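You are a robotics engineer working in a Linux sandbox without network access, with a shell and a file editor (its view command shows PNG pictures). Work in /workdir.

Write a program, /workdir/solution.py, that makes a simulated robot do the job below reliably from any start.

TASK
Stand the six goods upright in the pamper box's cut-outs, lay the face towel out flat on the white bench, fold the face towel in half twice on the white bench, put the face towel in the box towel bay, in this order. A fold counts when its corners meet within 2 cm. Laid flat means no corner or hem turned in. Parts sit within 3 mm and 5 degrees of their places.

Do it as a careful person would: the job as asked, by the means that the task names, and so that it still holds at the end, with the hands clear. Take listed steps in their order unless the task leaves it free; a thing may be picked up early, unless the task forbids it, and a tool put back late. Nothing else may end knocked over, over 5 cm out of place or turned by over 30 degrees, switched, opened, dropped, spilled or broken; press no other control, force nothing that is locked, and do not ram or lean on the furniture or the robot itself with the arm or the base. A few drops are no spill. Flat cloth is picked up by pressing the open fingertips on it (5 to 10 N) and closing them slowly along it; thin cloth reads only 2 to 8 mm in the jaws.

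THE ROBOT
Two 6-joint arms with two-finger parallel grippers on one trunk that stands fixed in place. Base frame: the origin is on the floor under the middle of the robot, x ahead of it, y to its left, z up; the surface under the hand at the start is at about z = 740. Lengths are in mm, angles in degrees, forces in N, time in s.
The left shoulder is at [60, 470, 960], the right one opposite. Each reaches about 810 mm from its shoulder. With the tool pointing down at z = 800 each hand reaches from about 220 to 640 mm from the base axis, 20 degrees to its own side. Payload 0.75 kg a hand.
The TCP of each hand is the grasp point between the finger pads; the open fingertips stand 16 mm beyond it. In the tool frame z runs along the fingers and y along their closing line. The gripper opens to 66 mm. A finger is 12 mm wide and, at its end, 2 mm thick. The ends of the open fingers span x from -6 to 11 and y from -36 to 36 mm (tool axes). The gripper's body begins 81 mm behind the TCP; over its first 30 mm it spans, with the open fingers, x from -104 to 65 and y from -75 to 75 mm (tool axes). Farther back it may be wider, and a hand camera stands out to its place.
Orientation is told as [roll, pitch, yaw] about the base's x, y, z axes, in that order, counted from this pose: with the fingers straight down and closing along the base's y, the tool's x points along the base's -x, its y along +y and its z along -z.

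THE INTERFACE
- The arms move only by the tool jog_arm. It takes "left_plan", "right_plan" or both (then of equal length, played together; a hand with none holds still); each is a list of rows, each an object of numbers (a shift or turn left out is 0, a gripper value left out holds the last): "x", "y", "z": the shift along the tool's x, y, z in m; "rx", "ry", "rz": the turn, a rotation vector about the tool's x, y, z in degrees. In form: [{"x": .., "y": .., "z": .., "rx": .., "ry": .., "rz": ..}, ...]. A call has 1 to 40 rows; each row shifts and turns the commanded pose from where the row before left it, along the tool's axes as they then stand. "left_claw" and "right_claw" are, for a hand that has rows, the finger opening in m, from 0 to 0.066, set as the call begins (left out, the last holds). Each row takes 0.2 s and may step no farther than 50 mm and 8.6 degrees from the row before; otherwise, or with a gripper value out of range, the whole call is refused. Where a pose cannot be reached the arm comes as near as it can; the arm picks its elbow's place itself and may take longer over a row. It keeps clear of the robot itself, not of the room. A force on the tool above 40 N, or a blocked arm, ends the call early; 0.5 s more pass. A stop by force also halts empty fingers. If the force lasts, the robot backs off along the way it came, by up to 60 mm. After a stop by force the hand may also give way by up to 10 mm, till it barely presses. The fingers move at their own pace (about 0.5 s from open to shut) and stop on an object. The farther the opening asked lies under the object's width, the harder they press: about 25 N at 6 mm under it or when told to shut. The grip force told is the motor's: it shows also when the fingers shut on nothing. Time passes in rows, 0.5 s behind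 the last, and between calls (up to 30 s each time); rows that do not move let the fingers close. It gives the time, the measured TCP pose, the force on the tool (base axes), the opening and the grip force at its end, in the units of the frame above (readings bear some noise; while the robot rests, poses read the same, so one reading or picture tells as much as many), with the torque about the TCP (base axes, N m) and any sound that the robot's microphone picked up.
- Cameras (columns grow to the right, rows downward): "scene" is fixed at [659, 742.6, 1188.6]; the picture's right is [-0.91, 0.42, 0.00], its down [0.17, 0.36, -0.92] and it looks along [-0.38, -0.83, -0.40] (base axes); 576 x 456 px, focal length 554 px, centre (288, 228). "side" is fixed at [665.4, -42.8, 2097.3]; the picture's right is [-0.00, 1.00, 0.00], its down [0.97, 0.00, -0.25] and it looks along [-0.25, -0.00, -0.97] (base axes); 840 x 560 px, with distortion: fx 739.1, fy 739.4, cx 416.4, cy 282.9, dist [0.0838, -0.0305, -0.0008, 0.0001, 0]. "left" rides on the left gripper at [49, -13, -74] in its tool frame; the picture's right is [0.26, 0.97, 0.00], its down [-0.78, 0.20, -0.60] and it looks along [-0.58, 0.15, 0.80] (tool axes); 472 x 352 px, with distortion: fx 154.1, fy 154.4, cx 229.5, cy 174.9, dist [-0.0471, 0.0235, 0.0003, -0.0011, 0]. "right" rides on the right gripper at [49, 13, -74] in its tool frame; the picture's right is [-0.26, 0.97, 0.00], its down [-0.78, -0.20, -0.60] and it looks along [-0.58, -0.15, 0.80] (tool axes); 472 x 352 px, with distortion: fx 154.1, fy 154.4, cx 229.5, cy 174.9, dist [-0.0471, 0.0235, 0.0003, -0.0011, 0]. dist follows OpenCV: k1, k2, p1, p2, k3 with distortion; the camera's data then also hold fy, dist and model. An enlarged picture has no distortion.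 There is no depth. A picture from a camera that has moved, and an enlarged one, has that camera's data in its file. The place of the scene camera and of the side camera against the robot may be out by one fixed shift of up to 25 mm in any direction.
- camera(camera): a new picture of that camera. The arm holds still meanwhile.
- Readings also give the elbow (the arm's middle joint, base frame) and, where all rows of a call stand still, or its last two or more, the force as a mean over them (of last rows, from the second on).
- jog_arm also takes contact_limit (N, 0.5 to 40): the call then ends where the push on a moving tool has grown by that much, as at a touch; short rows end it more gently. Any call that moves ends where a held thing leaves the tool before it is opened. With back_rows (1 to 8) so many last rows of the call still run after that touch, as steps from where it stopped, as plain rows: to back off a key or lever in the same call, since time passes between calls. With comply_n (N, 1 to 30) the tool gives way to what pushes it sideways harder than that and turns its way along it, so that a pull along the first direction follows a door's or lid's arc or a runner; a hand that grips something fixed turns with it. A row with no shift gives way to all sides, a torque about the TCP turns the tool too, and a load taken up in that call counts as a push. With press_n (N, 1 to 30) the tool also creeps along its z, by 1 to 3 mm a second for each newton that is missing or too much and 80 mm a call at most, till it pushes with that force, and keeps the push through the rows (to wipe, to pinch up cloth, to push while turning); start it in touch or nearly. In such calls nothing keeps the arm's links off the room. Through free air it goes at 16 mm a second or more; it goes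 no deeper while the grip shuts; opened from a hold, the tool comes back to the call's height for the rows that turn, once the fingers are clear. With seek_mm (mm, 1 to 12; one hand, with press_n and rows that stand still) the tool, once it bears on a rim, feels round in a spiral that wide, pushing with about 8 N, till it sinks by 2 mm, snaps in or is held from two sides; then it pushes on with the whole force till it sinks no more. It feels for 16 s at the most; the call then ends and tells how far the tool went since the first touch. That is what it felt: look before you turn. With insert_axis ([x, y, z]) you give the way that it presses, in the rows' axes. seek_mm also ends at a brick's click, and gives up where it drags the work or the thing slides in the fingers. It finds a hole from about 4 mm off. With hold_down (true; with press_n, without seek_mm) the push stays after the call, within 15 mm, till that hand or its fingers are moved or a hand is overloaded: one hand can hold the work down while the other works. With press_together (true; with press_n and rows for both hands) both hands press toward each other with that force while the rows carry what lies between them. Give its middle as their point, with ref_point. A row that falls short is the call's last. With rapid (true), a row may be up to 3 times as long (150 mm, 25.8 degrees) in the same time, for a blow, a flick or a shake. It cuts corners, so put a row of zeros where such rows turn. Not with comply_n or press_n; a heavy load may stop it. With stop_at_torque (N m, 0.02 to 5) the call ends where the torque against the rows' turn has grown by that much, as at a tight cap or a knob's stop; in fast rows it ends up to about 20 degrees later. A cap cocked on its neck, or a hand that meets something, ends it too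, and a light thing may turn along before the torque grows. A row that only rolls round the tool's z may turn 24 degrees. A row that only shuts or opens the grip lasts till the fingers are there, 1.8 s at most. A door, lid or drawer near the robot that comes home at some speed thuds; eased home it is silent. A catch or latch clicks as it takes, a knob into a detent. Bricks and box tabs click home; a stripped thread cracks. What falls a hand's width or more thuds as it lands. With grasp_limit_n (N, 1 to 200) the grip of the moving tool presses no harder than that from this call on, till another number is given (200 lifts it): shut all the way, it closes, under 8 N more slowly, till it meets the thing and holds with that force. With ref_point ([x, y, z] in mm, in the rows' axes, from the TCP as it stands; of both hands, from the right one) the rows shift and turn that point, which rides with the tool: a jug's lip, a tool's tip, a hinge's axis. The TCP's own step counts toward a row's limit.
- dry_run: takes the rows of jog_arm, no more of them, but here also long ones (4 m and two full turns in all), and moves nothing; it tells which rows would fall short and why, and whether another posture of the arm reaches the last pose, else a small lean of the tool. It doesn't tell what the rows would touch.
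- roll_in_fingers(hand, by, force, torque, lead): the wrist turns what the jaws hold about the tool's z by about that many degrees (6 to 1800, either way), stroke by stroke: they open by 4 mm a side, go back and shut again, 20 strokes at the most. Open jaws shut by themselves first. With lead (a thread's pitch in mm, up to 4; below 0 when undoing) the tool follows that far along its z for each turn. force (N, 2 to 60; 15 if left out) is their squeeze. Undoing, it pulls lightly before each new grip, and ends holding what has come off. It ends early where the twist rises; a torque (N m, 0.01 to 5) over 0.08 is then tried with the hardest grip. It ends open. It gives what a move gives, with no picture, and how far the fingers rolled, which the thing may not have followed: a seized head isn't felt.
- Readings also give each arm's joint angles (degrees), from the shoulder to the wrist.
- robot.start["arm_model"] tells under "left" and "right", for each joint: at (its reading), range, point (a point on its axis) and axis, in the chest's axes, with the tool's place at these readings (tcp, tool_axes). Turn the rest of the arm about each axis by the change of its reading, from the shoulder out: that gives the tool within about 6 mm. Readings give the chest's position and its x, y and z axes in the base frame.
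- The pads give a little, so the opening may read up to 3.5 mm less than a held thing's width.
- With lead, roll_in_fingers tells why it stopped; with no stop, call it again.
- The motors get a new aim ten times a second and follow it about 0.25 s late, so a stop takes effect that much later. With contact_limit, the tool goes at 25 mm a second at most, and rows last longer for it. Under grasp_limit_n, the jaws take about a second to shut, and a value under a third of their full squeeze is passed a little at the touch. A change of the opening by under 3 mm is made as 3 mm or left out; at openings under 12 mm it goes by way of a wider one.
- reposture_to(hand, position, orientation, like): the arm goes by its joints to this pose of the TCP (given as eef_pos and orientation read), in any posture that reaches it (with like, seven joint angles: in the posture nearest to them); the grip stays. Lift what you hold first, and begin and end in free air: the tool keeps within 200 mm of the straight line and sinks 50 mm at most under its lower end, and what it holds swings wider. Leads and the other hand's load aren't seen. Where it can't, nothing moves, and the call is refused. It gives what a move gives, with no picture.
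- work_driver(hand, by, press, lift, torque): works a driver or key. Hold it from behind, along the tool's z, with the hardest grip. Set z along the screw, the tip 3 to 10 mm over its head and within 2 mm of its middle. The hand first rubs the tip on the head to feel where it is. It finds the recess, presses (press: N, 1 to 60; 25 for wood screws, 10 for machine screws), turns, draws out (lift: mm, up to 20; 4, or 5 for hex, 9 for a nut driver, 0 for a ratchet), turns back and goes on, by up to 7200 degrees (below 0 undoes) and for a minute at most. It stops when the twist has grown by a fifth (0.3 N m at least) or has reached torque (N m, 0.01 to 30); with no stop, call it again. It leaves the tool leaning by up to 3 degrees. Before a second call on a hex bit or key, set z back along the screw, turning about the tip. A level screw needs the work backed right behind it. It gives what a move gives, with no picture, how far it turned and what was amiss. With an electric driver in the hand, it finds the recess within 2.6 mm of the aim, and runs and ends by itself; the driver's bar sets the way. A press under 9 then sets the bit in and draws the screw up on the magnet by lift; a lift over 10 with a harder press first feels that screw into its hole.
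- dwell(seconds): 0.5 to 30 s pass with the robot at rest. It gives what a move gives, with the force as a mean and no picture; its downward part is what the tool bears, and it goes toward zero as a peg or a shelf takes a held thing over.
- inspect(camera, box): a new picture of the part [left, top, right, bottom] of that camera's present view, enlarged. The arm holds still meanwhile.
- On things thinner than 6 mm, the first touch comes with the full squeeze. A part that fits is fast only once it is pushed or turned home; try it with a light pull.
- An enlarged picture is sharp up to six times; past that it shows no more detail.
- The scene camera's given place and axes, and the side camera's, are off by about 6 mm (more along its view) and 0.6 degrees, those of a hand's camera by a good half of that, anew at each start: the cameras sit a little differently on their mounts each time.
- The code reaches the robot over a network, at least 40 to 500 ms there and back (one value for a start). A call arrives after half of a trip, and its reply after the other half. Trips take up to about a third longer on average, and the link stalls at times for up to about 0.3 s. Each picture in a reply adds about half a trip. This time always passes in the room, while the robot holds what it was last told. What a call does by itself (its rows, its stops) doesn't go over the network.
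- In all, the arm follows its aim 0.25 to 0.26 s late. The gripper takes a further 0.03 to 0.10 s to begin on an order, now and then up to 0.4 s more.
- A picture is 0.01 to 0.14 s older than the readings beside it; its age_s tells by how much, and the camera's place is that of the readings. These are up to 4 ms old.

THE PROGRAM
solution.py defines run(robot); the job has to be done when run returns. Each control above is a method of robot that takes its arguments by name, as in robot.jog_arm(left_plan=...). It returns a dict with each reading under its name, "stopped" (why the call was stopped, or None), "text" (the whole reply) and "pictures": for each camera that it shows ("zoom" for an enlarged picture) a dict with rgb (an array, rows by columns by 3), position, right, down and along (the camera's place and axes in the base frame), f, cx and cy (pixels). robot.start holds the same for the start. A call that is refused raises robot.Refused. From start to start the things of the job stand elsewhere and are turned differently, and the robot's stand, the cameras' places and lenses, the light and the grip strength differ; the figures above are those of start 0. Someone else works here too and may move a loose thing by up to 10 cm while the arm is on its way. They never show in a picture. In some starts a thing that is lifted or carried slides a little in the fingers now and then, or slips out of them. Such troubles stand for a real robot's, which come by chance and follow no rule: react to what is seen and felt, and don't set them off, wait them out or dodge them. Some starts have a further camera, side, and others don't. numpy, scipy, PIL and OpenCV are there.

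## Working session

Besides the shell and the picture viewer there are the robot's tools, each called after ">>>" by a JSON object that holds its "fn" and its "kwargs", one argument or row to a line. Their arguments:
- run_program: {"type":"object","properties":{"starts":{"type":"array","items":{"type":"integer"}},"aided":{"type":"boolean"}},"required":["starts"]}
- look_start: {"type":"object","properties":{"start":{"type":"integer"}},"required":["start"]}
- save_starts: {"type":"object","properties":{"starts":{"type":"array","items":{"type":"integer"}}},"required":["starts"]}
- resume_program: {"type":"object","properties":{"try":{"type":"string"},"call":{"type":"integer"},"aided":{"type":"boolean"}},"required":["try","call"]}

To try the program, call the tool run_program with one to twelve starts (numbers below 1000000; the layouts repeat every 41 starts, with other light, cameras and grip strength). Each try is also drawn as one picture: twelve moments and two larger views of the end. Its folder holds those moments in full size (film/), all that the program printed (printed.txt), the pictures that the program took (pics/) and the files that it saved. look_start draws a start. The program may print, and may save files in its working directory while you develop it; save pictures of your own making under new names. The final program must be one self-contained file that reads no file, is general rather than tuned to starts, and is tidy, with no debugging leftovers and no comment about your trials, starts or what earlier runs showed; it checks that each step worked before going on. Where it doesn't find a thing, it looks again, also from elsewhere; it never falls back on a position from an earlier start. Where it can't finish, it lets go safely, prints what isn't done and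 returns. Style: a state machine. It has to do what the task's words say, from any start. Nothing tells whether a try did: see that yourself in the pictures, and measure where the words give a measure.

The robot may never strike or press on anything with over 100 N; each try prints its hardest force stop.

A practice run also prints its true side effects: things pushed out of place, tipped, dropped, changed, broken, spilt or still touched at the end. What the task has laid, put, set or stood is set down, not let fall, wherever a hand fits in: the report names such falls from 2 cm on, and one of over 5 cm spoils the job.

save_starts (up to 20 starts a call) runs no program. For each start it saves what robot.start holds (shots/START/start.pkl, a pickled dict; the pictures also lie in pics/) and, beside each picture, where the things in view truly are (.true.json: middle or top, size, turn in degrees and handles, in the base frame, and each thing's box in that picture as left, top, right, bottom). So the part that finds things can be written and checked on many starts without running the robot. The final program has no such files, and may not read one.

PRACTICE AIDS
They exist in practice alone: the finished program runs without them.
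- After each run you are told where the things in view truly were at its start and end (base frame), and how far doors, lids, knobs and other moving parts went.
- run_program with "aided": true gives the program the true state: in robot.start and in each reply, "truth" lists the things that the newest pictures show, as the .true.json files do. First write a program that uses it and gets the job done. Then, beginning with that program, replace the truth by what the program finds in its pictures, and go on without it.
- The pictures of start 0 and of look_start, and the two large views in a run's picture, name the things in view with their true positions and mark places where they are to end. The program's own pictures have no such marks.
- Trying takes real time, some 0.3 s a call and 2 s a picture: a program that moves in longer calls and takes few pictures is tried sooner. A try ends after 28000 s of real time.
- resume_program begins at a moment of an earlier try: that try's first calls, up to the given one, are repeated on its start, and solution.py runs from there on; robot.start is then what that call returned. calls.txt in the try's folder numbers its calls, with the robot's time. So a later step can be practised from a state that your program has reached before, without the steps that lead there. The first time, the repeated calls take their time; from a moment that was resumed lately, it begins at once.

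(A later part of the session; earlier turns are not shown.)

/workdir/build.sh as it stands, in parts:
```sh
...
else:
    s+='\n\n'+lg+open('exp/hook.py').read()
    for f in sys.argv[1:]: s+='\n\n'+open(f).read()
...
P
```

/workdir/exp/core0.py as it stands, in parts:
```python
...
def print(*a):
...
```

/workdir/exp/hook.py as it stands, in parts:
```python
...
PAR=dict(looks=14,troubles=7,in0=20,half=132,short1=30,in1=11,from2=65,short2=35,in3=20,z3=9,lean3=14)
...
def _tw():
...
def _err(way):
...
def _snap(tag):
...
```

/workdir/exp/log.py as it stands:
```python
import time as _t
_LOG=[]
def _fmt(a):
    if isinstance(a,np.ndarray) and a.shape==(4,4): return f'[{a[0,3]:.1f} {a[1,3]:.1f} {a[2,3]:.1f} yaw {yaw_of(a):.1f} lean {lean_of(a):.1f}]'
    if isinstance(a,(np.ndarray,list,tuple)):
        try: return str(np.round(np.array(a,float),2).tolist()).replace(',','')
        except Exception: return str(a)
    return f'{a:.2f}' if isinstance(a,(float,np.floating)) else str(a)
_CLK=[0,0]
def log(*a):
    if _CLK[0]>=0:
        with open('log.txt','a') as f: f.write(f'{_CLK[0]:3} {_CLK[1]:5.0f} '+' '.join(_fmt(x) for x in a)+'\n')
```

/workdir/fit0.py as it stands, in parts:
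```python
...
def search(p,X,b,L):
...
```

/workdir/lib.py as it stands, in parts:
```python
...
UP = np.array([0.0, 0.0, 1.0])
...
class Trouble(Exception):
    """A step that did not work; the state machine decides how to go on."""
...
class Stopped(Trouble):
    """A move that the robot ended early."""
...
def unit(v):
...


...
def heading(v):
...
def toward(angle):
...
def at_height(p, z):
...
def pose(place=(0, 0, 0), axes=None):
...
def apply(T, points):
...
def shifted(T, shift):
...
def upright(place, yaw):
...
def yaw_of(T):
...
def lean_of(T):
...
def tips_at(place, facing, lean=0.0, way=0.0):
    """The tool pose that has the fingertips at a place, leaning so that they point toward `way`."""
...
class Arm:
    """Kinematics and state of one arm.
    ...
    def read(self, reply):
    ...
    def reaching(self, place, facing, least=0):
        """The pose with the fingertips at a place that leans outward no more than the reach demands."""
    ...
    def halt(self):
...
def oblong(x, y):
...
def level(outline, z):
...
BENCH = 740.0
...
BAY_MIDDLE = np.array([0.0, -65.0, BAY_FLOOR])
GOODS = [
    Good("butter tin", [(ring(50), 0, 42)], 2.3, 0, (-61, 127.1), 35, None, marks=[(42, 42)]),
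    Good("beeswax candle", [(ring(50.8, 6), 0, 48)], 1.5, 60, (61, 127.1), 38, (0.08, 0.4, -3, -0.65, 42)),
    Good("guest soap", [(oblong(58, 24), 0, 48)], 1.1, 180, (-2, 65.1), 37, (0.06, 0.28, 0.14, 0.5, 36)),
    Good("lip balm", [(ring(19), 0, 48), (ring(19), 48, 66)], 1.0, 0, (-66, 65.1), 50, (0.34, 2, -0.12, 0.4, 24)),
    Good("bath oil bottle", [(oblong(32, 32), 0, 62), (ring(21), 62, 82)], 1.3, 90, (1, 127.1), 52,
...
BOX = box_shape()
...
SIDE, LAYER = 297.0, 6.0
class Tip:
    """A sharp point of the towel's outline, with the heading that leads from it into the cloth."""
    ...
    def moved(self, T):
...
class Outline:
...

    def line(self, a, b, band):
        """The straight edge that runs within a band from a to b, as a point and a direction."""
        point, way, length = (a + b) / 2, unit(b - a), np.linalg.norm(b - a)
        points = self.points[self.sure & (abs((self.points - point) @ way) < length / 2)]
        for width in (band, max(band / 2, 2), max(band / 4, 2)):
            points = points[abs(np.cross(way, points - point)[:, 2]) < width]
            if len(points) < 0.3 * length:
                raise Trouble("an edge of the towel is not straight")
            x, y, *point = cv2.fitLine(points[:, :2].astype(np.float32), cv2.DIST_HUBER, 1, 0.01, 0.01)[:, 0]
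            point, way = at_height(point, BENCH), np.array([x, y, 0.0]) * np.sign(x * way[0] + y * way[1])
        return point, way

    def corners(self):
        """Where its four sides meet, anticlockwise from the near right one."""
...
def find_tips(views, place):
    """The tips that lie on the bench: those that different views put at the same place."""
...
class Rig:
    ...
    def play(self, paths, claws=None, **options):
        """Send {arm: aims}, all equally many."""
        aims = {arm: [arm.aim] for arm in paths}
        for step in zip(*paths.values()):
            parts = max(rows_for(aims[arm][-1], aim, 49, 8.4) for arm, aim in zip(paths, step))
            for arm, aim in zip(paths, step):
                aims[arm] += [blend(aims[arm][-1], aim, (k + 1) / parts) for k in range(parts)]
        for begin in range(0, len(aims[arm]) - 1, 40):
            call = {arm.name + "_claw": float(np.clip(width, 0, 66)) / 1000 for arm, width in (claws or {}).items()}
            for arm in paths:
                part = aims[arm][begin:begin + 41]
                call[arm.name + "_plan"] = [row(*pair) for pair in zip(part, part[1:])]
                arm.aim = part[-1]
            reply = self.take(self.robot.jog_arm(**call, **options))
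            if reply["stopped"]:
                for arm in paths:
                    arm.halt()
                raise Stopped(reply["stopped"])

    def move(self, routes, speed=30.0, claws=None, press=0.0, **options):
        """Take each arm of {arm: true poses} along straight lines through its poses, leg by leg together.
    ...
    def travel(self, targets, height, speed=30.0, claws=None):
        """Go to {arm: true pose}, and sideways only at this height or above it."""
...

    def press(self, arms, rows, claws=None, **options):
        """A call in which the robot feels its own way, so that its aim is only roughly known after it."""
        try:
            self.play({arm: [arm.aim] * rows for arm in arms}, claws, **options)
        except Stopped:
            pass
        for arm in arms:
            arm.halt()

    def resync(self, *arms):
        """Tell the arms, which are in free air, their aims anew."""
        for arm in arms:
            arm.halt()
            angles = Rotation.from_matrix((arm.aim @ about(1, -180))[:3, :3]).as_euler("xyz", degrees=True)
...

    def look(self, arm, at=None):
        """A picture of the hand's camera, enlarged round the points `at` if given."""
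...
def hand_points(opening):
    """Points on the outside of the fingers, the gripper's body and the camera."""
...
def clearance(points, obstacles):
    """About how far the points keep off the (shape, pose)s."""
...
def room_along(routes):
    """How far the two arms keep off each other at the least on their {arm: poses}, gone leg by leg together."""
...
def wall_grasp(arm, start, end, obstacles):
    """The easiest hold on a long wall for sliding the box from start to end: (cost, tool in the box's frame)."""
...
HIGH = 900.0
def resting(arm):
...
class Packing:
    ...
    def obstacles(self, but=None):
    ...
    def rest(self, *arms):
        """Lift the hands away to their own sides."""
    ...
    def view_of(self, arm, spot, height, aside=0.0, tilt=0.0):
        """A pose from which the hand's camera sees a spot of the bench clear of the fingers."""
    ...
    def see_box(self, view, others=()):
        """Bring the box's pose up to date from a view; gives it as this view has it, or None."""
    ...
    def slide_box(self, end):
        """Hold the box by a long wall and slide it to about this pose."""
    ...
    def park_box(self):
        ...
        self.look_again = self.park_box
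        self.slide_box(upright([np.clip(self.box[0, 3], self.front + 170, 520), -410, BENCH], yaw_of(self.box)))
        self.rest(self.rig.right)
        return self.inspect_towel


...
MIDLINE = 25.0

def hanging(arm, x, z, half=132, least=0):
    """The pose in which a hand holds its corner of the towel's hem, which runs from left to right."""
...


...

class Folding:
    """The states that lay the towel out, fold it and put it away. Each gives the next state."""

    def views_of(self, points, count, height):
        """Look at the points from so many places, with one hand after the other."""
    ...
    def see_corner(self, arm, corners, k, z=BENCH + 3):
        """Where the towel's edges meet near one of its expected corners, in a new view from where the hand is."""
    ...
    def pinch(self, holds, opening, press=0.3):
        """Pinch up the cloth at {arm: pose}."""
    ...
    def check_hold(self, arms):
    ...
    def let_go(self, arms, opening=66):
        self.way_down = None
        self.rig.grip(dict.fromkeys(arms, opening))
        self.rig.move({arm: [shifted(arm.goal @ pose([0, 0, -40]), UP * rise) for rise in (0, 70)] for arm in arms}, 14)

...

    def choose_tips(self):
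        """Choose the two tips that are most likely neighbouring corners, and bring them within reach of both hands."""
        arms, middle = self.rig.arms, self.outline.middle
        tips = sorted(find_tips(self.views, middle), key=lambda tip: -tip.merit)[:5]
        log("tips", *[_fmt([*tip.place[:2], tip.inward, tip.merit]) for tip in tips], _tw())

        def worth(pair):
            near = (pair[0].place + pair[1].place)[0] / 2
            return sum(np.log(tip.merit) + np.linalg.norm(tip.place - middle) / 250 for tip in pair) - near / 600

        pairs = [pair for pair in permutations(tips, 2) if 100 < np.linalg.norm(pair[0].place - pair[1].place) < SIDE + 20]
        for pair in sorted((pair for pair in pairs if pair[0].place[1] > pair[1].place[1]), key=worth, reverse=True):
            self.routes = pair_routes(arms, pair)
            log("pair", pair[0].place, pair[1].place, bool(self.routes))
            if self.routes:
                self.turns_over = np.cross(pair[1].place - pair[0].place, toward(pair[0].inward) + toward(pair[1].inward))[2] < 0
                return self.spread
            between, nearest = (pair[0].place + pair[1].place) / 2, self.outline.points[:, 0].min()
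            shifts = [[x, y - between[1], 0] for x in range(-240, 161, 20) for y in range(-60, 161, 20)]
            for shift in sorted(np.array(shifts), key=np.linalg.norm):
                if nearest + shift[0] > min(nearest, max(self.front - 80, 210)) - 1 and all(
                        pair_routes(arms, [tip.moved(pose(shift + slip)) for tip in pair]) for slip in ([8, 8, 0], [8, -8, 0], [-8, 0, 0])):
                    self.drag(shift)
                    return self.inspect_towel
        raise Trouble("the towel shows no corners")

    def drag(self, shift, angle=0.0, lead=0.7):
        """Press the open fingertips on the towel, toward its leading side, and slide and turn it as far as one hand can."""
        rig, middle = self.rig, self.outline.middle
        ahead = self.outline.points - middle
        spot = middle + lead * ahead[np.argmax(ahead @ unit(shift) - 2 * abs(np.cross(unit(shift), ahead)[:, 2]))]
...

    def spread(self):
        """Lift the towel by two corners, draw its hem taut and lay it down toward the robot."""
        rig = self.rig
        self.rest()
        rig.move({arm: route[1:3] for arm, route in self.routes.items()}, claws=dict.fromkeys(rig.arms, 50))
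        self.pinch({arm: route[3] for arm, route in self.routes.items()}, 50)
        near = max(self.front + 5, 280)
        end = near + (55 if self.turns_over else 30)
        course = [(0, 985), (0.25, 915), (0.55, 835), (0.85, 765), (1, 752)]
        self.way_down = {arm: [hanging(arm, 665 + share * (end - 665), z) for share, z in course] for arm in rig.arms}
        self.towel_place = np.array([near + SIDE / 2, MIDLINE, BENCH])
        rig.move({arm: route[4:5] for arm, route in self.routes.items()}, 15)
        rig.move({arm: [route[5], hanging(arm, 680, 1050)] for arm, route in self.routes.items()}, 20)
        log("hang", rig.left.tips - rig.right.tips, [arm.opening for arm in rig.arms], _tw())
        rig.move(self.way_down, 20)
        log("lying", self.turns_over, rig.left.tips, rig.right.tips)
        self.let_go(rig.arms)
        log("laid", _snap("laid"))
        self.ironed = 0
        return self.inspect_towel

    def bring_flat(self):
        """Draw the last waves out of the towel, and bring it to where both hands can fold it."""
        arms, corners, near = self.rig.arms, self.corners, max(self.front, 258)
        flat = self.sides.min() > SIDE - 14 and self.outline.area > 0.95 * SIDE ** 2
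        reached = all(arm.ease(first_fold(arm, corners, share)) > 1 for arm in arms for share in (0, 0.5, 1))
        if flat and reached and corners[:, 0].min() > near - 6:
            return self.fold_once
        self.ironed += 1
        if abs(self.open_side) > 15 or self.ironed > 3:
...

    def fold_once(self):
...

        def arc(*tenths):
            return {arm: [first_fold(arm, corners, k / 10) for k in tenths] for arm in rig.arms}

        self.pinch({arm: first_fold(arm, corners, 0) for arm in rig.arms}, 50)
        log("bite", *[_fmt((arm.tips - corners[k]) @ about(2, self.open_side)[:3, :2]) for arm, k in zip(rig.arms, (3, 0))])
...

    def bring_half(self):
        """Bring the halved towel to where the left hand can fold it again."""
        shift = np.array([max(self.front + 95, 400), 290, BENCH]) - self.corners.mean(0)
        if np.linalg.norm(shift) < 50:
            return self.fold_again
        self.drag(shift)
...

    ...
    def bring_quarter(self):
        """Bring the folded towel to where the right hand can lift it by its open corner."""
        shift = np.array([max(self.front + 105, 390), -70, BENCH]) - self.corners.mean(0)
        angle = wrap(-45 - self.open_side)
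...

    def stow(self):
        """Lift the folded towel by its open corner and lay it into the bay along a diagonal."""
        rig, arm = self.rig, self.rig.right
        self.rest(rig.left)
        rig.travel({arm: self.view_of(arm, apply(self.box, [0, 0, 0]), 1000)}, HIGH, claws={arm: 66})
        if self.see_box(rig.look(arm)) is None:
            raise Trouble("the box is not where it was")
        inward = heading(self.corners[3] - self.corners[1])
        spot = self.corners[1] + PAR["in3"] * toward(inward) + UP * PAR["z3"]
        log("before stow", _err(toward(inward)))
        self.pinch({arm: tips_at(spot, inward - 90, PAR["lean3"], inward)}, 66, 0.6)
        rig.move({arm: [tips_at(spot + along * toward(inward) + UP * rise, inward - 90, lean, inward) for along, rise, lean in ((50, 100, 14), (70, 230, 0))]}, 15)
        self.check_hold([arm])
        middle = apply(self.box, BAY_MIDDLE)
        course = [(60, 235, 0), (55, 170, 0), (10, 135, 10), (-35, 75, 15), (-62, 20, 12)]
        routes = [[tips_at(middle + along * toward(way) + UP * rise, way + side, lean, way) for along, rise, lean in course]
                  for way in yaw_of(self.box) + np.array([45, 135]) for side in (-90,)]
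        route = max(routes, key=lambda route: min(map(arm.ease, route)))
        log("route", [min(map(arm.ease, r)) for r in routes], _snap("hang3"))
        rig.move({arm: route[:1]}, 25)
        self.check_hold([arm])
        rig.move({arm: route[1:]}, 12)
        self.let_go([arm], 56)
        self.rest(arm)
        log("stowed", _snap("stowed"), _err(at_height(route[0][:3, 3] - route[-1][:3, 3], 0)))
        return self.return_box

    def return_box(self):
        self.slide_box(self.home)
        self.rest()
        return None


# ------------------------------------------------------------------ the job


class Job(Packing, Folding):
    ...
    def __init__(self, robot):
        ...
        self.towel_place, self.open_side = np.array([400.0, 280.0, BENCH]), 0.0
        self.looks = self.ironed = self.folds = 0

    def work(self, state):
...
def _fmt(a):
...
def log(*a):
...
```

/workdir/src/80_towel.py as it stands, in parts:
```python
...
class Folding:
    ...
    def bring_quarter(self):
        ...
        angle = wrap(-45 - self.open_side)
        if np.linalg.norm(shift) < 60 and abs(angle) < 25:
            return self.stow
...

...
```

```bash
cd /workdir; python3 - <<'P'
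s=open('src/50_rig.py').read()
s=s.replace('''            if reply["stopped"]:
                for arm in paths:
                    arm.halt()
                raise Stopped(reply["stopped"])
''','''            if reply["stopped"] or "out of reach" in reply["text"]:
                for arm in paths:
                    arm.halt()
                raise Stopped(reply["stopped"] or "a pose is out of reach")
''')
a=s.index('    def press(self'); b=s.index('    def resync')
s=s[:a]+s[b:]
open('src/50_rig.py','w').write(s)

s=open('src/45_cloth.py').read()
s=s.replace('''    def line(self, a, b, band):''','''    def bulges(self):
        """The places that stand out farthest from the middle, as tips of little merit."""
        far = np.linalg.norm(self.points - self.middle, axis=1)
        inward = np.roll(self.points, 30, 0) + np.roll(self.points, -30, 0) - 2 * self.points
        return [Tip(self.points[k], heading(inward[k]), 0.07) for k in np.flatnonzero(far == maximum_filter1d(far, 81, mode="wrap"))]

    def line(self, a, b, band):''')
open('src/45_cloth.py','w').write(s)

s=open('src/80_towel.py').read()
a=s.index('def hanging('); b=s.index('class Folding')
s=s[:a]+'''def hanging(arm, x, z, half, way, least=0):
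    """The pose in which a hand holds its end of a hem that runs from left to right and is to go this way along x."""
    return arm.reaching([x, MIDLINE + arm.side * half, z], -arm.side * (90 + 45 * way), least)


def laying_way(tips):
    """Which way along x to lay the towel down so that it keeps its upper face up."""
    return 1 if np.cross(tips[1].place - tips[0].place, toward(tips[0].inward) + toward(tips[1].inward))[2] < 0 else -1


def pair_routes(arms, tips):
    """Each hand's poses from rest to a pinch across its tip and on to hanging, or None if they can't be gone."""
    options, way = [], laying_way(tips)
    for arm, tip, other in zip(arms, tips, tips[::-1]):
        spot, routes = tip.place + 20 * toward(tip.inward) + UP * 2, []
        for lean in (0, 10, -10, 20):
            T = tips_at(spot, tip.inward, lean, tip.inward)
            beside = shifted(T, 50 * unit(tip.place - other.place) + UP * 110)
            if spot[0] > 255 and min(arm.ease(T), arm.ease(shifted(T, UP * 110))) > 1:
                lifted = hanging(arm, 450, 1080, 120, way, 20 * (way < 0))
                routes.append((lean ** 2 / 15, [resting(arm), beside, shifted(T, UP * 110), T, shifted(T, UP * 90), lifted]))
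        options.append(routes)
    for left, right in sorted(product(*options), key=lambda pair: pair[0][0] + pair[1][0]):
        routes = dict(zip(arms, (left[1], right[1])))
        if room_along(routes) > 8:
            return routes
    return None


def backed_off(T):
    """The poses by which the open fingers leave the cloth."""
    return [shifted(T @ pose([0, 0, -30]), UP * rise) for rise in (0, 70)]


def first_fold(arm, corners, share, lean):
    """A hand's pose on the arc from its near corner to the far one, where the fingers lean back toward the fold."""
    near, far = corners[[3, 2] if arm.side > 0 else [0, 1]]
    ahead = unit(corners[1] + corners[2] - corners[0] - corners[3])
    right = np.cross(ahead, UP)
    start = near + 9 * (ahead + right * arm.side) + UP * 2
    end = far - PAR["short1"] * ahead + (PAR["in1"] * arm.side + PAR["skew"]) * right + UP * PAR["z1"]
    place = start + (end - start) * (1 - np.cos(np.pi * share)) / 2 + UP * 75 * np.sin(np.pi * share)
    facing = heading(ahead) + arm.side * (70 * share - 125)
    slant = share * (22 * toward(facing) + lean * toward(facing - 90 * arm.side))
    return tips_at(place, facing, np.linalg.norm(slant), heading(slant))


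def second_fold(corners, share):
    """The left hand's pose on the arc from the left end of the halved towel to its right end."""
    way = unit(corners[1] - corners[2])
    inward = np.cross(way, UP)
    start = corners[2] + 65 * inward + 10 * way + UP * 5
    end = corners[1] + PAR["to2"] * inward - PAR["short2"] * way + UP * 32
    place = start + (end - start) * (1 - np.cos(np.pi * share)) / 2 + UP * 80 * np.sin(np.pi * share)
    return tips_at(place, heading(-inward), 10 - 60 * share, heading(way))


def stow_route(arm, box):
    """How to lay the folded towel, which hangs by a corner, along a diagonal of the bay: (worth, side, poses)."""
    middle, options = apply(box, BAY_MIDDLE), []
    goods = [(good, box @ good.seat) for good in GOODS]
    course = [(55, 235, 0), (50, 170, 0), (5, 135, 0.3), (-42, 75, 0.75), (-PAR["end3"], PAR["rise3"], 1)]
    for way, side, lean in product(yaw_of(box) + np.array([45, 135]), (-90, 90), (45, 35, 25, 15)):
        route = [tips_at(middle + along * toward(way) + UP * rise, way + side, lean * share, way) for along, rise, share in course]
        ease = min(arm.ease(T) for T in route + backed_off(route[-1]))
        points = apply(route[-1], hand_points(30))
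        room = min(clearance(points, [(BOX, box), *goods]) * 3, points[:, 0].min() - 205)
        options.append((min(ease, room, 4) * 10 + lean + min(ease, 15) / 2 - side / 45, side, route))
    return max(options, key=first)


'''+s[b:]
s=s.replace('''{arm: [shifted(arm.goal @ pose([0, 0, -40]), UP * rise) for rise in (0, 70)] for arm in arms}''','''{arm: backed_off(arm.goal) for arm in arms}''')
a=s.index('    def choose_tips'); b=s.index('    def drag(')
s=s[:a]+'''    def choose_tips(self):
        """Choose the two tips that are most likely neighbouring corners, and bring them within reach of both hands."""
        arms, middle = self.rig.arms, self.outline.middle
        tips = sorted(find_tips(self.views, middle), key=lambda tip: -tip.merit)[:5]
        tips += [bulge for bulge in self.outline.bulges() if all(np.linalg.norm(bulge.place - tip.place) > 25 for tip in tips)]
        log("tips", *[_fmt([*tip.place[:2], tip.inward, tip.merit]) for tip in tips], _tw())

        def worth(pair):
            tried = sum(np.linalg.norm(tip.place - place) < 20 for tip in pair for place in self.pinched)
            near = (pair[0].place + pair[1].place)[0] / 2
            return sum(np.log(tip.merit) + np.linalg.norm(tip.place - middle) / 250 for tip in pair) - near / 600 - tried / 2

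        pairs = [(a, b) for a, b in permutations(tips, 2) if 120 < np.linalg.norm(a.place - b.place) < SIDE + 30 and a.place[1] > b.place[1] - 40]
        for pair in sorted(pairs, key=worth, reverse=True)[:8]:
            self.routes, self.way = pair_routes(arms, pair), laying_way(pair)
            log("pair", pair[0].place, pair[1].place, bool(self.routes))
            if self.routes:
                self.pinched += [tip.place for tip in pair]
                return self.spread
            between, nearest = (pair[0].place + pair[1].place) / 2, self.outline.points[:, 0].min()
            shifts = [[x, y - between[1], 0] for x in range(-240, 161, 20) for y in range(-60, 161, 20)]
            for shift in sorted(np.array(shifts), key=np.linalg.norm):
                if nearest + shift[0] > min(nearest, max(self.front - 80, 210)) - 1 and all(
                        pair_routes(arms, [tip.moved(pose(shift + slip)) for tip in pair]) for slip in ([8, 8, 0], [8, -8, 0], [-8, 0, 0])):
                    self.drag(shift + 12 * unit(shift))
                    return self.inspect_towel
        self.drag(np.array([max(self.front + 130, 420), MIDLINE, BENCH]) - middle, 60, 0)
        return self.inspect_towel

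'''+s[b:]
a=s.index('    def spread('); b=s.index('    def bring_flat')
s=s[:a]+'''    def spread(self):
        """Lift the towel by two tips, draw it taut between them and lay it down, trailing it over the bench."""
        rig, way = self.rig, self.way
        self.rest()
        rig.move({arm: route[1:3] for arm, route in self.routes.items()}, claws=dict.fromkeys(rig.arms, 50))
        self.pinch({arm: route[3] for arm, route in self.routes.items()}, 50)
        near = max(self.front + 5, 275)
        begin, end = (665, near + 30) if way < 0 else (255, near + SIDE - 20)
        course = [(0, 985), (0.25, 915), (0.55, 835), (0.85, 765), (1, 752)]
        self.towel_place, self.pinched, self.ironed = np.array([near + SIDE / 2, MIDLINE, BENCH]), [], 0
        self.way_down = {arm: [hanging(arm, 450, z, 120, way) for z in (950, 790)] for arm in rig.arms}
        rig.move({arm: route[4:5] for arm, route in self.routes.items()}, 15)
        rig.move({arm: route[5:] for arm, route in self.routes.items()}, 20)
        for half in range(120, 181, 6):
            rig.move({arm: [hanging(arm, begin, 1050, half, way)] for arm in rig.arms}, 20)
            log("hang", half, rig.left.tips - rig.right.tips, [arm.opening for arm in rig.arms], _tw())
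            if 2 * half - (rig.left.tips - rig.right.tips)[1] > 11:
                break
        rig.move({arm: [hanging(arm, begin + share * (end - begin), z, half, way) for share, z in course] for arm in rig.arms}, 20)
        log("lying", way, rig.left.tips, rig.right.tips)
        self.let_go(rig.arms)
        log("laid", _snap("laid"))
        return self.inspect_towel

'''+s[b:]
s=s.replace('''        reached = all(arm.ease(first_fold(arm, corners, share)) > 1 for arm in arms for share in (0, 0.5, 1))
        if flat and reached and corners[:, 0].min() > near - 6:
            return self.fold_once
''','''        if flat and corners[:, 0].min() > near - 6:
            for self.lean in (32, 24, 16, 8)[:2 + 2 * (corners[:, 0].min() < near + 22)]:
                if all(arm.ease(first_fold(arm, corners, share, self.lean)) > 1 for arm in arms for share in (0, 0.5, 1)):
                    return self.fold_once
''')
s=s.replace("first_fold(arm, corners, k / 10)","first_fold(arm, corners, k / 10, self.lean)").replace("first_fold(arm, corners, 0)","first_fold(arm, corners, 0, 0)")
s=s.replace('''        self.let_go(rig.arms)
        log("fold1", _snap("fold1"), _err(toward(self.open_side)))''','''        self.let_go(rig.arms, PAR["open1"])
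        log("fold1", self.lean, _snap("fold1"), _err(toward(self.open_side)))''')
s=s.replace("np.array([max(self.front + 95, 400), 290, BENCH])","np.array([max(self.front + 95, 390), 370, BENCH])").replace('''        if np.linalg.norm(shift) < 50:
            return self.fold_again''','''        if np.linalg.norm(shift) < 40:
            return self.fold_again''')
s=s.replace("np.array([max(self.front + 105, 390), -70, BENCH])","np.array([max(self.front + 105, 380), -40, BENCH])")
a=s.index('    def stow('); b=s.index('    def return_box')
s=s[:a]+'''    def stow(self):
        """Lift the folded towel by its open corner and lay it into the bay along a diagonal."""
        rig, arm = self.rig, self.rig.right
        self.rest(rig.left)
        rig.travel({arm: self.view_of(arm, self.box[:3, 3], 1000)}, HIGH, claws={arm: 66})
        if self.see_box(rig.look(arm)) is None:
            raise Trouble("the box is not where it was")
        _, side, route = stow_route(arm, self.box)
        inward = heading(self.corners[3] - self.corners[1])
        rig.travel({arm: tips_at(self.corners[1] + 10 * toward(inward) + UP * 100, inward + side, 14, inward)}, HIGH, 40)
        spot = self.see_corner(arm, self.corners, 1, BENCH + 9) + PAR["in3"] * toward(inward) + UP * PAR["z3"]
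        log("before stow", _err(toward(inward)))

        def held(along, rise, lean):
            return tips_at(spot + along * toward(inward) + UP * rise, inward + side, lean, inward)

        self.pinch({arm: held(0, 0, PAR["lean3"])}, 66, 0.6)
        self.way_down = {arm: [held(70, 160, 0), held(40, 90, 14), held(0, 15, 35)]}
        rig.move({arm: [held(50, 100, 14), held(70, 230, 0)]}, 15)
        self.check_hold([arm])
        log("route", side, min(map(arm.ease, route)), 180 - lean_of(route[-1]), _tw())
        rig.move({arm: route[:1]}, 25)
        self.check_hold([arm])
        self.way_down = None
        rig.move({arm: route[1:]}, 12)
        log("released", _tw())
        self.let_go([arm], PAR["open3"])
        self.rest(arm)
        log("stowed", _snap("stowed"), _err(at_height(route[0][:3, 3] - route[-1][:3, 3], 0)))
        return self.inspect_bay

    def inspect_bay(self):
        self.views_of(apply(self.box, level(oblong(190, 190), 0) + BAY_MIDDLE), 3, 960)
        return self.return_box

'''+s[b:]
open('src/80_towel.py','w').write(s)

s=open('src/70_goods.py').read()
s=s.replace('''        self.slide_box(upright([np.clip(self.box[0, 3], self.front + 170, 520), -410, BENCH], yaw_of(self.box)))
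''','''        arm, goods = self.rig.right, self.obstacles()[1:]
        places = [upright([x, -410, BENCH], yaw_of(self.box)) for x in np.arange(max(self.front + 140, 380), 600, 25)]
        self.slide_box(max(places, key=lambda T: stow_route(arm, T)[0] - min(wall_grasp(arm, self.box, T, goods)[0], 500) / 4))
''')
open('src/70_goods.py','w').write(s)
s=open('src/90_job.py').read()
s=s.replace("self.looks = self.ironed = self.folds = 0","self.looks = self.ironed = self.folds = 0\n        self.pinched = []")
open('src/90_job.py','w').write(s)
import re
h=open('exp/hook.py').read()
h=re.sub(r'PAR=dict\(.*\)','PAR=dict(looks=18,troubles=6,short1=27,in1=11,skew=5,z1=19,open1=34,to2=59,short2=33,in3=20,z3=9,lean3=14,end3=72,rise3=21,open3=30)',h)
open('exp/hook.py','w').write(h)
P
./build.sh; cat > e1.py <<'P'
from lib import *
import lib,pickle,time,re
exec(re.search(r'PAR=dict\(.*\)',open('exp/hook.py').read())[0]);lib.PAR=PAR
st=pickle.load(open('shots/0/start.pkl','rb'))
L,R=Arm('left',st),Arm('right',st)
for yaw in (-116,-103,-90,-77,-64,64,77,90,103,116):
    print(yaw,end=' ')
    for x in (380,420,450,500,550):
        t=time.time();w,side,r=stow_route(R,upright([x,-410,BENCH],yaw));print(f'| {w:4.0f} {side:3} l{180-lean_of(r[-1]):.0f} e{min(map(R.ease,r)):3.0f}',end=' ')
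    print(round(time.time()-t,2))
for inward in (65,90,115):
  for y in (-90,-40,10):
    c=np.array([390,y,740])-105*toward(inward)
    print(inward,y,[round(R.ease(tips_at(c+a*toward(inward)+UP*z,inward+s,l,inward))) for s in(-90,90) for a,z,l in((20,9,14),(90,240,0))])
P
python3 e1.py
```

```text
-116 |   11  90 l15 e 25 |   70  90 l25 e 35 |   70  90 l25 e 36 |   70  90 l25 e 30 |   70  90 l25 e 23 0.01
-103 | -284  90 l15 e 19 |   66  90 l25 e 27 |   70  90 l25 e 28 |   70  90 l25 e 30 |   70  90 l25 e 23 0.01
-90 | -515  90 l15 e 12 | -115  90 l15 e 14 |   71 -90 l25 e  8 |   71 -90 l25 e  9 |   72 -90 l25 e 11 0.01
-77 | -283 -90 l15 e  8 |   70 -90 l25 e 15 |   74 -90 l25 e 16 |   74 -90 l25 e 18 |   74 -90 l25 e 21 0.01
-64 |   15 -90 l15 e 15 |   74 -90 l25 e 23 |   74 -90 l25 e 25 |   74 -90 l25 e 28 |   74 -90 l25 e 23 0.01
64 |   74 -90 l25 e 30 |   74 -90 l25 e 24 |   74 -90 l25 e 19 |   70 -90 l25 e  8 | -102  90 l15 e  1 0.01
77 |   74 -90 l25 e 25 |   74 -90 l25 e 19 |   73 -90 l25 e 13 |   56  90 l15 e  9 | -401  90 l15 e-26 0.01
90 |   74 -90 l25 e 21 |   73 -90 l25 e 14 |   65  90 l25 e  8 | -126  90 l15 e  1 | -641  90 l15 e-49 0.01
103 |   74 -90 l25 e 18 |   72 -90 l25 e 13 |   63 -90 l15 e 14 | -161 -90 l15 e -1 | -653 -90 l15 e-50 0.01
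116 |   74 -90 l25 e 17 |   74 -90 l25 e 16 |   72 -90 l25 e 12 |   50 -90 l15 e  7 | -417 -90 l15 e-28 0.01
65 -90 [10, 17, 9, 18]
65 -40 [14, 8, 13, 9]
65 10 [18, -18, 18, -17]
90 -90 [20, 16, 13, 17]
90 -40 [23, 7, 21, 8]
90 10 [25, -22, 26, -18]
115 -90 [27, 15, -4, 15]
115 -40 [22, 5, -5, 7]
115 10 [17, -27, 1, -22]
```

```bash
cd /workdir; python3 - <<'P'
s=open('src/80_towel.py').read()
s=s.replace('''    course = [(55, 235, 0), (50, 170, 0), (5, 135, 0.3), (-42, 75, 0.75), (-PAR["end3"], PAR["rise3"], 1)]
    for way, side, lean in product(yaw_of(box) + np.array([45, 135]), (-90, 90), (45, 35, 25, 15)):
''','''    for way, side, lean in product(yaw_of(box) + np.array([45, 135]), (-90, 90), (40, 32, 24, 16)):
        course = [(55, 235, 0), (50, 170, 0), (5, 135, 0.3), (-42, 80, 0.75), (-PAR["end3"], PAR["rise3"] + lean / 2, 1)]
''').replace("apply(route[-1], hand_points(30))","apply(route[-1], hand_points(PAR['open3']))").replace("-40, BENCH]) - self.corners","-60, BENCH]) - self.corners").replace("np.linalg.norm(shift) < 60 and abs(angle) < 25","np.linalg.norm(shift) < 40 and abs(angle) < 20")
open('src/80_towel.py','w').write(s)
P
sed -i 's/end3=72,rise3=21,open3=30/end3=70,rise3=11,open3=28/' exp/hook.py; ./build.sh; python3 e1.py | head -10
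```

```text
-116 |   13  90 l16 e 26 |   86  90 l40 e 36 |   86  90 l40 e 34 |   86  90 l40 e 30 |   86  90 l40 e 23 0.01
-103 | -279  90 l16 e 19 |   70  90 l24 e 26 |   86  90 l40 e 36 |   86  90 l40 e 30 |   86  90 l40 e 23 0.01
-90 | -509  90 l16 e 12 | -109  90 l16 e 13 |   81 -90 l32 e 14 |   89 -90 l40 e 14 |   89 -90 l40 e 15 0.01
-77 | -278 -90 l16 e  8 |   73 -90 l24 e 15 |   90 -90 l40 e 25 |   90 -90 l40 e 26 |   90 -90 l40 e 21 0.01
-64 |   16 -90 l16 e 15 |   90 -90 l40 e 33 |   90 -90 l40 e 34 |   90 -90 l40 e 30 |   90 -90 l40 e 23 0.02
64 |   90 -90 l40 e 23 |   90 -90 l40 e 17 |   88 -90 l40 e 12 |   70 -90 l24 e  9 | -105  90 l16 e  0 0.01
77 |   90 -90 l40 e 18 |   87 -90 l40 e 10 |   78 -90 l32 e  9 |   56  90 l16 e  8 | -408  90 l16 e-28 0.01
90 |   88 -90 l40 e 12 |   78 -90 l32 e  9 |   68 -90 l24 e  8 | -135  90 l16 e -0 | -651  90 l16 e-50 0.01
103 |   86 -90 l40 e 10 |   76 -90 l32 e  8 |   64 -90 l16 e 13 | -171 -90 l16 e -2 | -663 -90 l16 e-52 0.01
116 |   89 -90 l40 e 15 |   85 -90 l40 e  8 |   76 -90 l32 e  7 |   47 -90 l16 e  7 | -424 -90 l16 e-30 0.01
```

```bash
cd /workdir; ls; ls runs | tail -5; cat exp/hook.py; ./build.sh; python3 -c "import ast;ast.parse(open('solution.py').read())"; wc -l src/*.py
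```

```text
build.sh
c0.py
c1.py
c2.py
d1.py
d10.py
d11.py
d12.py
d13.py
d14.py
d2.py
d3.py
d4.py
d5.py
d6.py
d7.py
d8.py
d9.py
dbg
dev.py
e1.py
exp
fit0.py
h0.py
kin0.py
kin1.py
lay0.py
lib.py
mont.py
pics
rd.py
runs
shots
sm.py
snaps.py
solution.py
src
st.py
start0
sum.py
t1.py
t2.py
t3.py
v.sh
049_start5
049_start6
049_start7
049_start8
049_start9
import pickle as _pk, io as _io, os as _os
TRUTH={}
class Spy:
    def __init__(s,r): s.r=r;s.start=r.start;s.Refused=r.Refused;s.eat(r.start);_CLK[0]=0
    def eat(s,reply):
        _CLK[0]+=1;_CLK[1]=reply.get('clock',_CLK[1])
        for t in reply.get('truth') or []: TRUTH[t['name'].split()[-1]]=t
        if reply.get('stopped'): log('STOPPED',reply['stopped'])
        with open('replies.txt','a') as f: f.write(f"--{_CLK[0]} "+str(reply.get('text',''))[:1500]+'\n')
        return reply
    def __getattr__(s,n): return lambda **k: s.eat(getattr(s.r,n)(**k))
_init=Rig.__init__
Rig.__init__=lambda self,robot:_init(self,Spy(robot))
_look=Rig.look
def _look2(self,arm,*a,**k):
    v=_look(self,arm,*a,**k)
    with open('views.pkl','ab') as f: _pk.dump(dict(call=_CLK[0],name=arm.name,reading=v.reading,opening=v.opening,offsets=arm.offsets,camera=arm.camera,lens=v.lens.__dict__,png=cv2.imencode('.png',v.rgb)[1],towel=TRUTH.get('towel')),f)
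    return v
Rig.look=_look2
_KINDS=('Job','Rig','Arm','Lens','Grasp','View','Outline','Tip','Chart')
def _pack(o):
    if isinstance(o,Good): return ('#good',o.name)
    if isinstance(o,Spy): return None
    if type(o).__name__=='Arm': return ('#arm',o.name)
    if type(o).__name__ in _KINDS: return ('#obj',type(o).__name__,_pack(o.__dict__))
    if isinstance(o,dict): return ('#dict',[(_pack(k),_pack(v)) for k,v in o.items()])
    if isinstance(o,(list,set,tuple)): return ('#'+type(o).__name__,[_pack(v) for v in o])
    if callable(o): return ('#method',o.__name__)
    return o
def _unpack(o,arms):
    if not isinstance(o,tuple): return o
    k=o[0]
    if k=='#good': return [g for g in GOODS if g.name==o[1]][0]
    if k=='#arm': return arms[o[1]]
    if k=='#method': return ('#m',o[1])
    if k=='#obj':
        x=object.__new__(globals()[o[1]]);x.__dict__.update(_unpack(o[2],arms));return x
    if k=='#dict': return {_unpack(a,arms):_unpack(b,arms) for a,b in o[1]}
    return {'#list':list,'#set':set,'#tuple':tuple}[k](_unpack(v,arms) for v in o[1])
def save_state(job,name):
    with open('states.pkl','ab') as f: _pk.dump((_CLK[0],name,{a.name:_pack(a.__dict__) for a in job.rig.arms},_pack(job)),f)
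def load_state(robot,run,call):
    with open(f'/workdir/runs/{run}/states.pkl','rb') as f:
        found=None
        while True:
            try: s=_pk.load(f)
            except EOFError: break
            if s[0]==call and found is None: found=s
    arms={n:object.__new__(Arm) for n in found[2]}
    for n,a in arms.items(): a.__dict__.update(_unpack(found[2][n],arms))
    job=_unpack(found[3],arms)
    for k,v in list(job.__dict__.items()):
        if isinstance(v,tuple) and v[:1]==('#m',): setattr(job,k,getattr(job,v[1]))
    if robot is not None: job.rig.robot=Spy(robot);_CLK[0]=call
    return job,found[1]
PAR=dict(looks=18,troubles=6,short1=27,in1=11,skew=5,z1=19,open1=34,to2=59,short2=33,in3=20,z3=9,lean3=14,end3=70,rise3=11,open3=28)
_JOB=[None];_SN={};SNAP=[('scene',)]
def _tw():
    t=TRUTH.get('towel')
    return f"| T {_fmt(t['own_corners']).replace('.0','')} open {t.get('lies_open')} top {t.get('top_z')}" if t else ''
def _err(way):
    t=TRUTH.get('towel')
    if not t: return ''
    c=np.array(t['own_corners']);way=unit(way);d=np.linalg.norm((c[:,None]-c)[...,:2],axis=2);M=np.array([way,np.cross(UP,way)]).T
    if d.max()>150:
        out=[]
        for i in range(4):
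            j=np.argsort(d[i])[1]
            if (c[i,2],i)<(c[j,2],j): out.append(((c[i]@M)[1],_fmt((c[j]-c[i])@M)))
        return 'ERR(right,left) '+' '.join(o[1] for o in sorted(out))
    o=np.argsort(c[:,2]);return f'SPREAD {d.max():.1f} '+' '.join(f'{k}:{_fmt(((c[k]-c[o[0]])@M).round())}' for k in o)+f' z {c[o,2]-740}'
def _snap(tag):
    job=_JOB[0];rig=job.rig;t=TRUTH.get('towel')
    for c in SNAP[0]:
        if (c,) not in _SN:
            try: _SN[(c,)]=rig.robot.start['pictures'][c] if c in rig.robot.start.get('pictures',{}) else rig.robot.camera(camera=c)['pictures'][c]
            except Exception: _SN[(c,)]=None
        p=_SN[(c,)]
        if p is None: continue
        at,size={'hang':([620,25,930],190),'hang3':(rig.right.tips-UP*90,130),'stowed':(apply(job.box,BAY_MIDDLE),130),'laid':(job.towel_place,180),'fold1':(job.towel_place,150)}.get(tag,(job.towel_place,110))
        L=Lens(p);px=L.project(apply(inverse(told_pose(p)),np.array(at,float)+[[x*size,y*size,z] for x in(-1,1) for y in(-1,1) for z in((-size,size) if 'hang' in tag else (0,40))]))
        box=[int(v) for v in (*np.clip(px.min(0),0,L.size-40),*np.clip(px.max(0),40,L.size))]
        try: z=rig.robot.inspect(camera=c,box=box)['pictures']['zoom']
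        except Exception as e: log('nosnap',e);continue
        _SN['n']=_SN.get('n',0)+1;cv2.imwrite(f"s{_SN['n']:02}_{tag}.jpg",np.asarray(z['rgb'])[:,:,::-1])
    return _tw()

class _Until(BaseException): pass
UNTIL=None;_N=[0]
def _begin(job): _JOB[0]=job;return ''
def _state(job,state):
    v=job.__dict__.pop('views',None)
    save_state(job,state.__name__)
    if v is not None: job.views=v
    _N[0]+=1
    if _N[0]>1 and state.__name__==UNTIL: raise _Until()
    return ''
    9 src/00_head.py
  275 src/10_arm.py
  180 src/20_shapes.py
  130 src/30_view.py
  184 src/40_find.py
  101 src/45_cloth.py
   99 src/50_rig.py
  151 src/60_plan.py
  352 src/70_goods.py
  392 src/80_towel.py
   49 src/90_job.py
 1922 total
```

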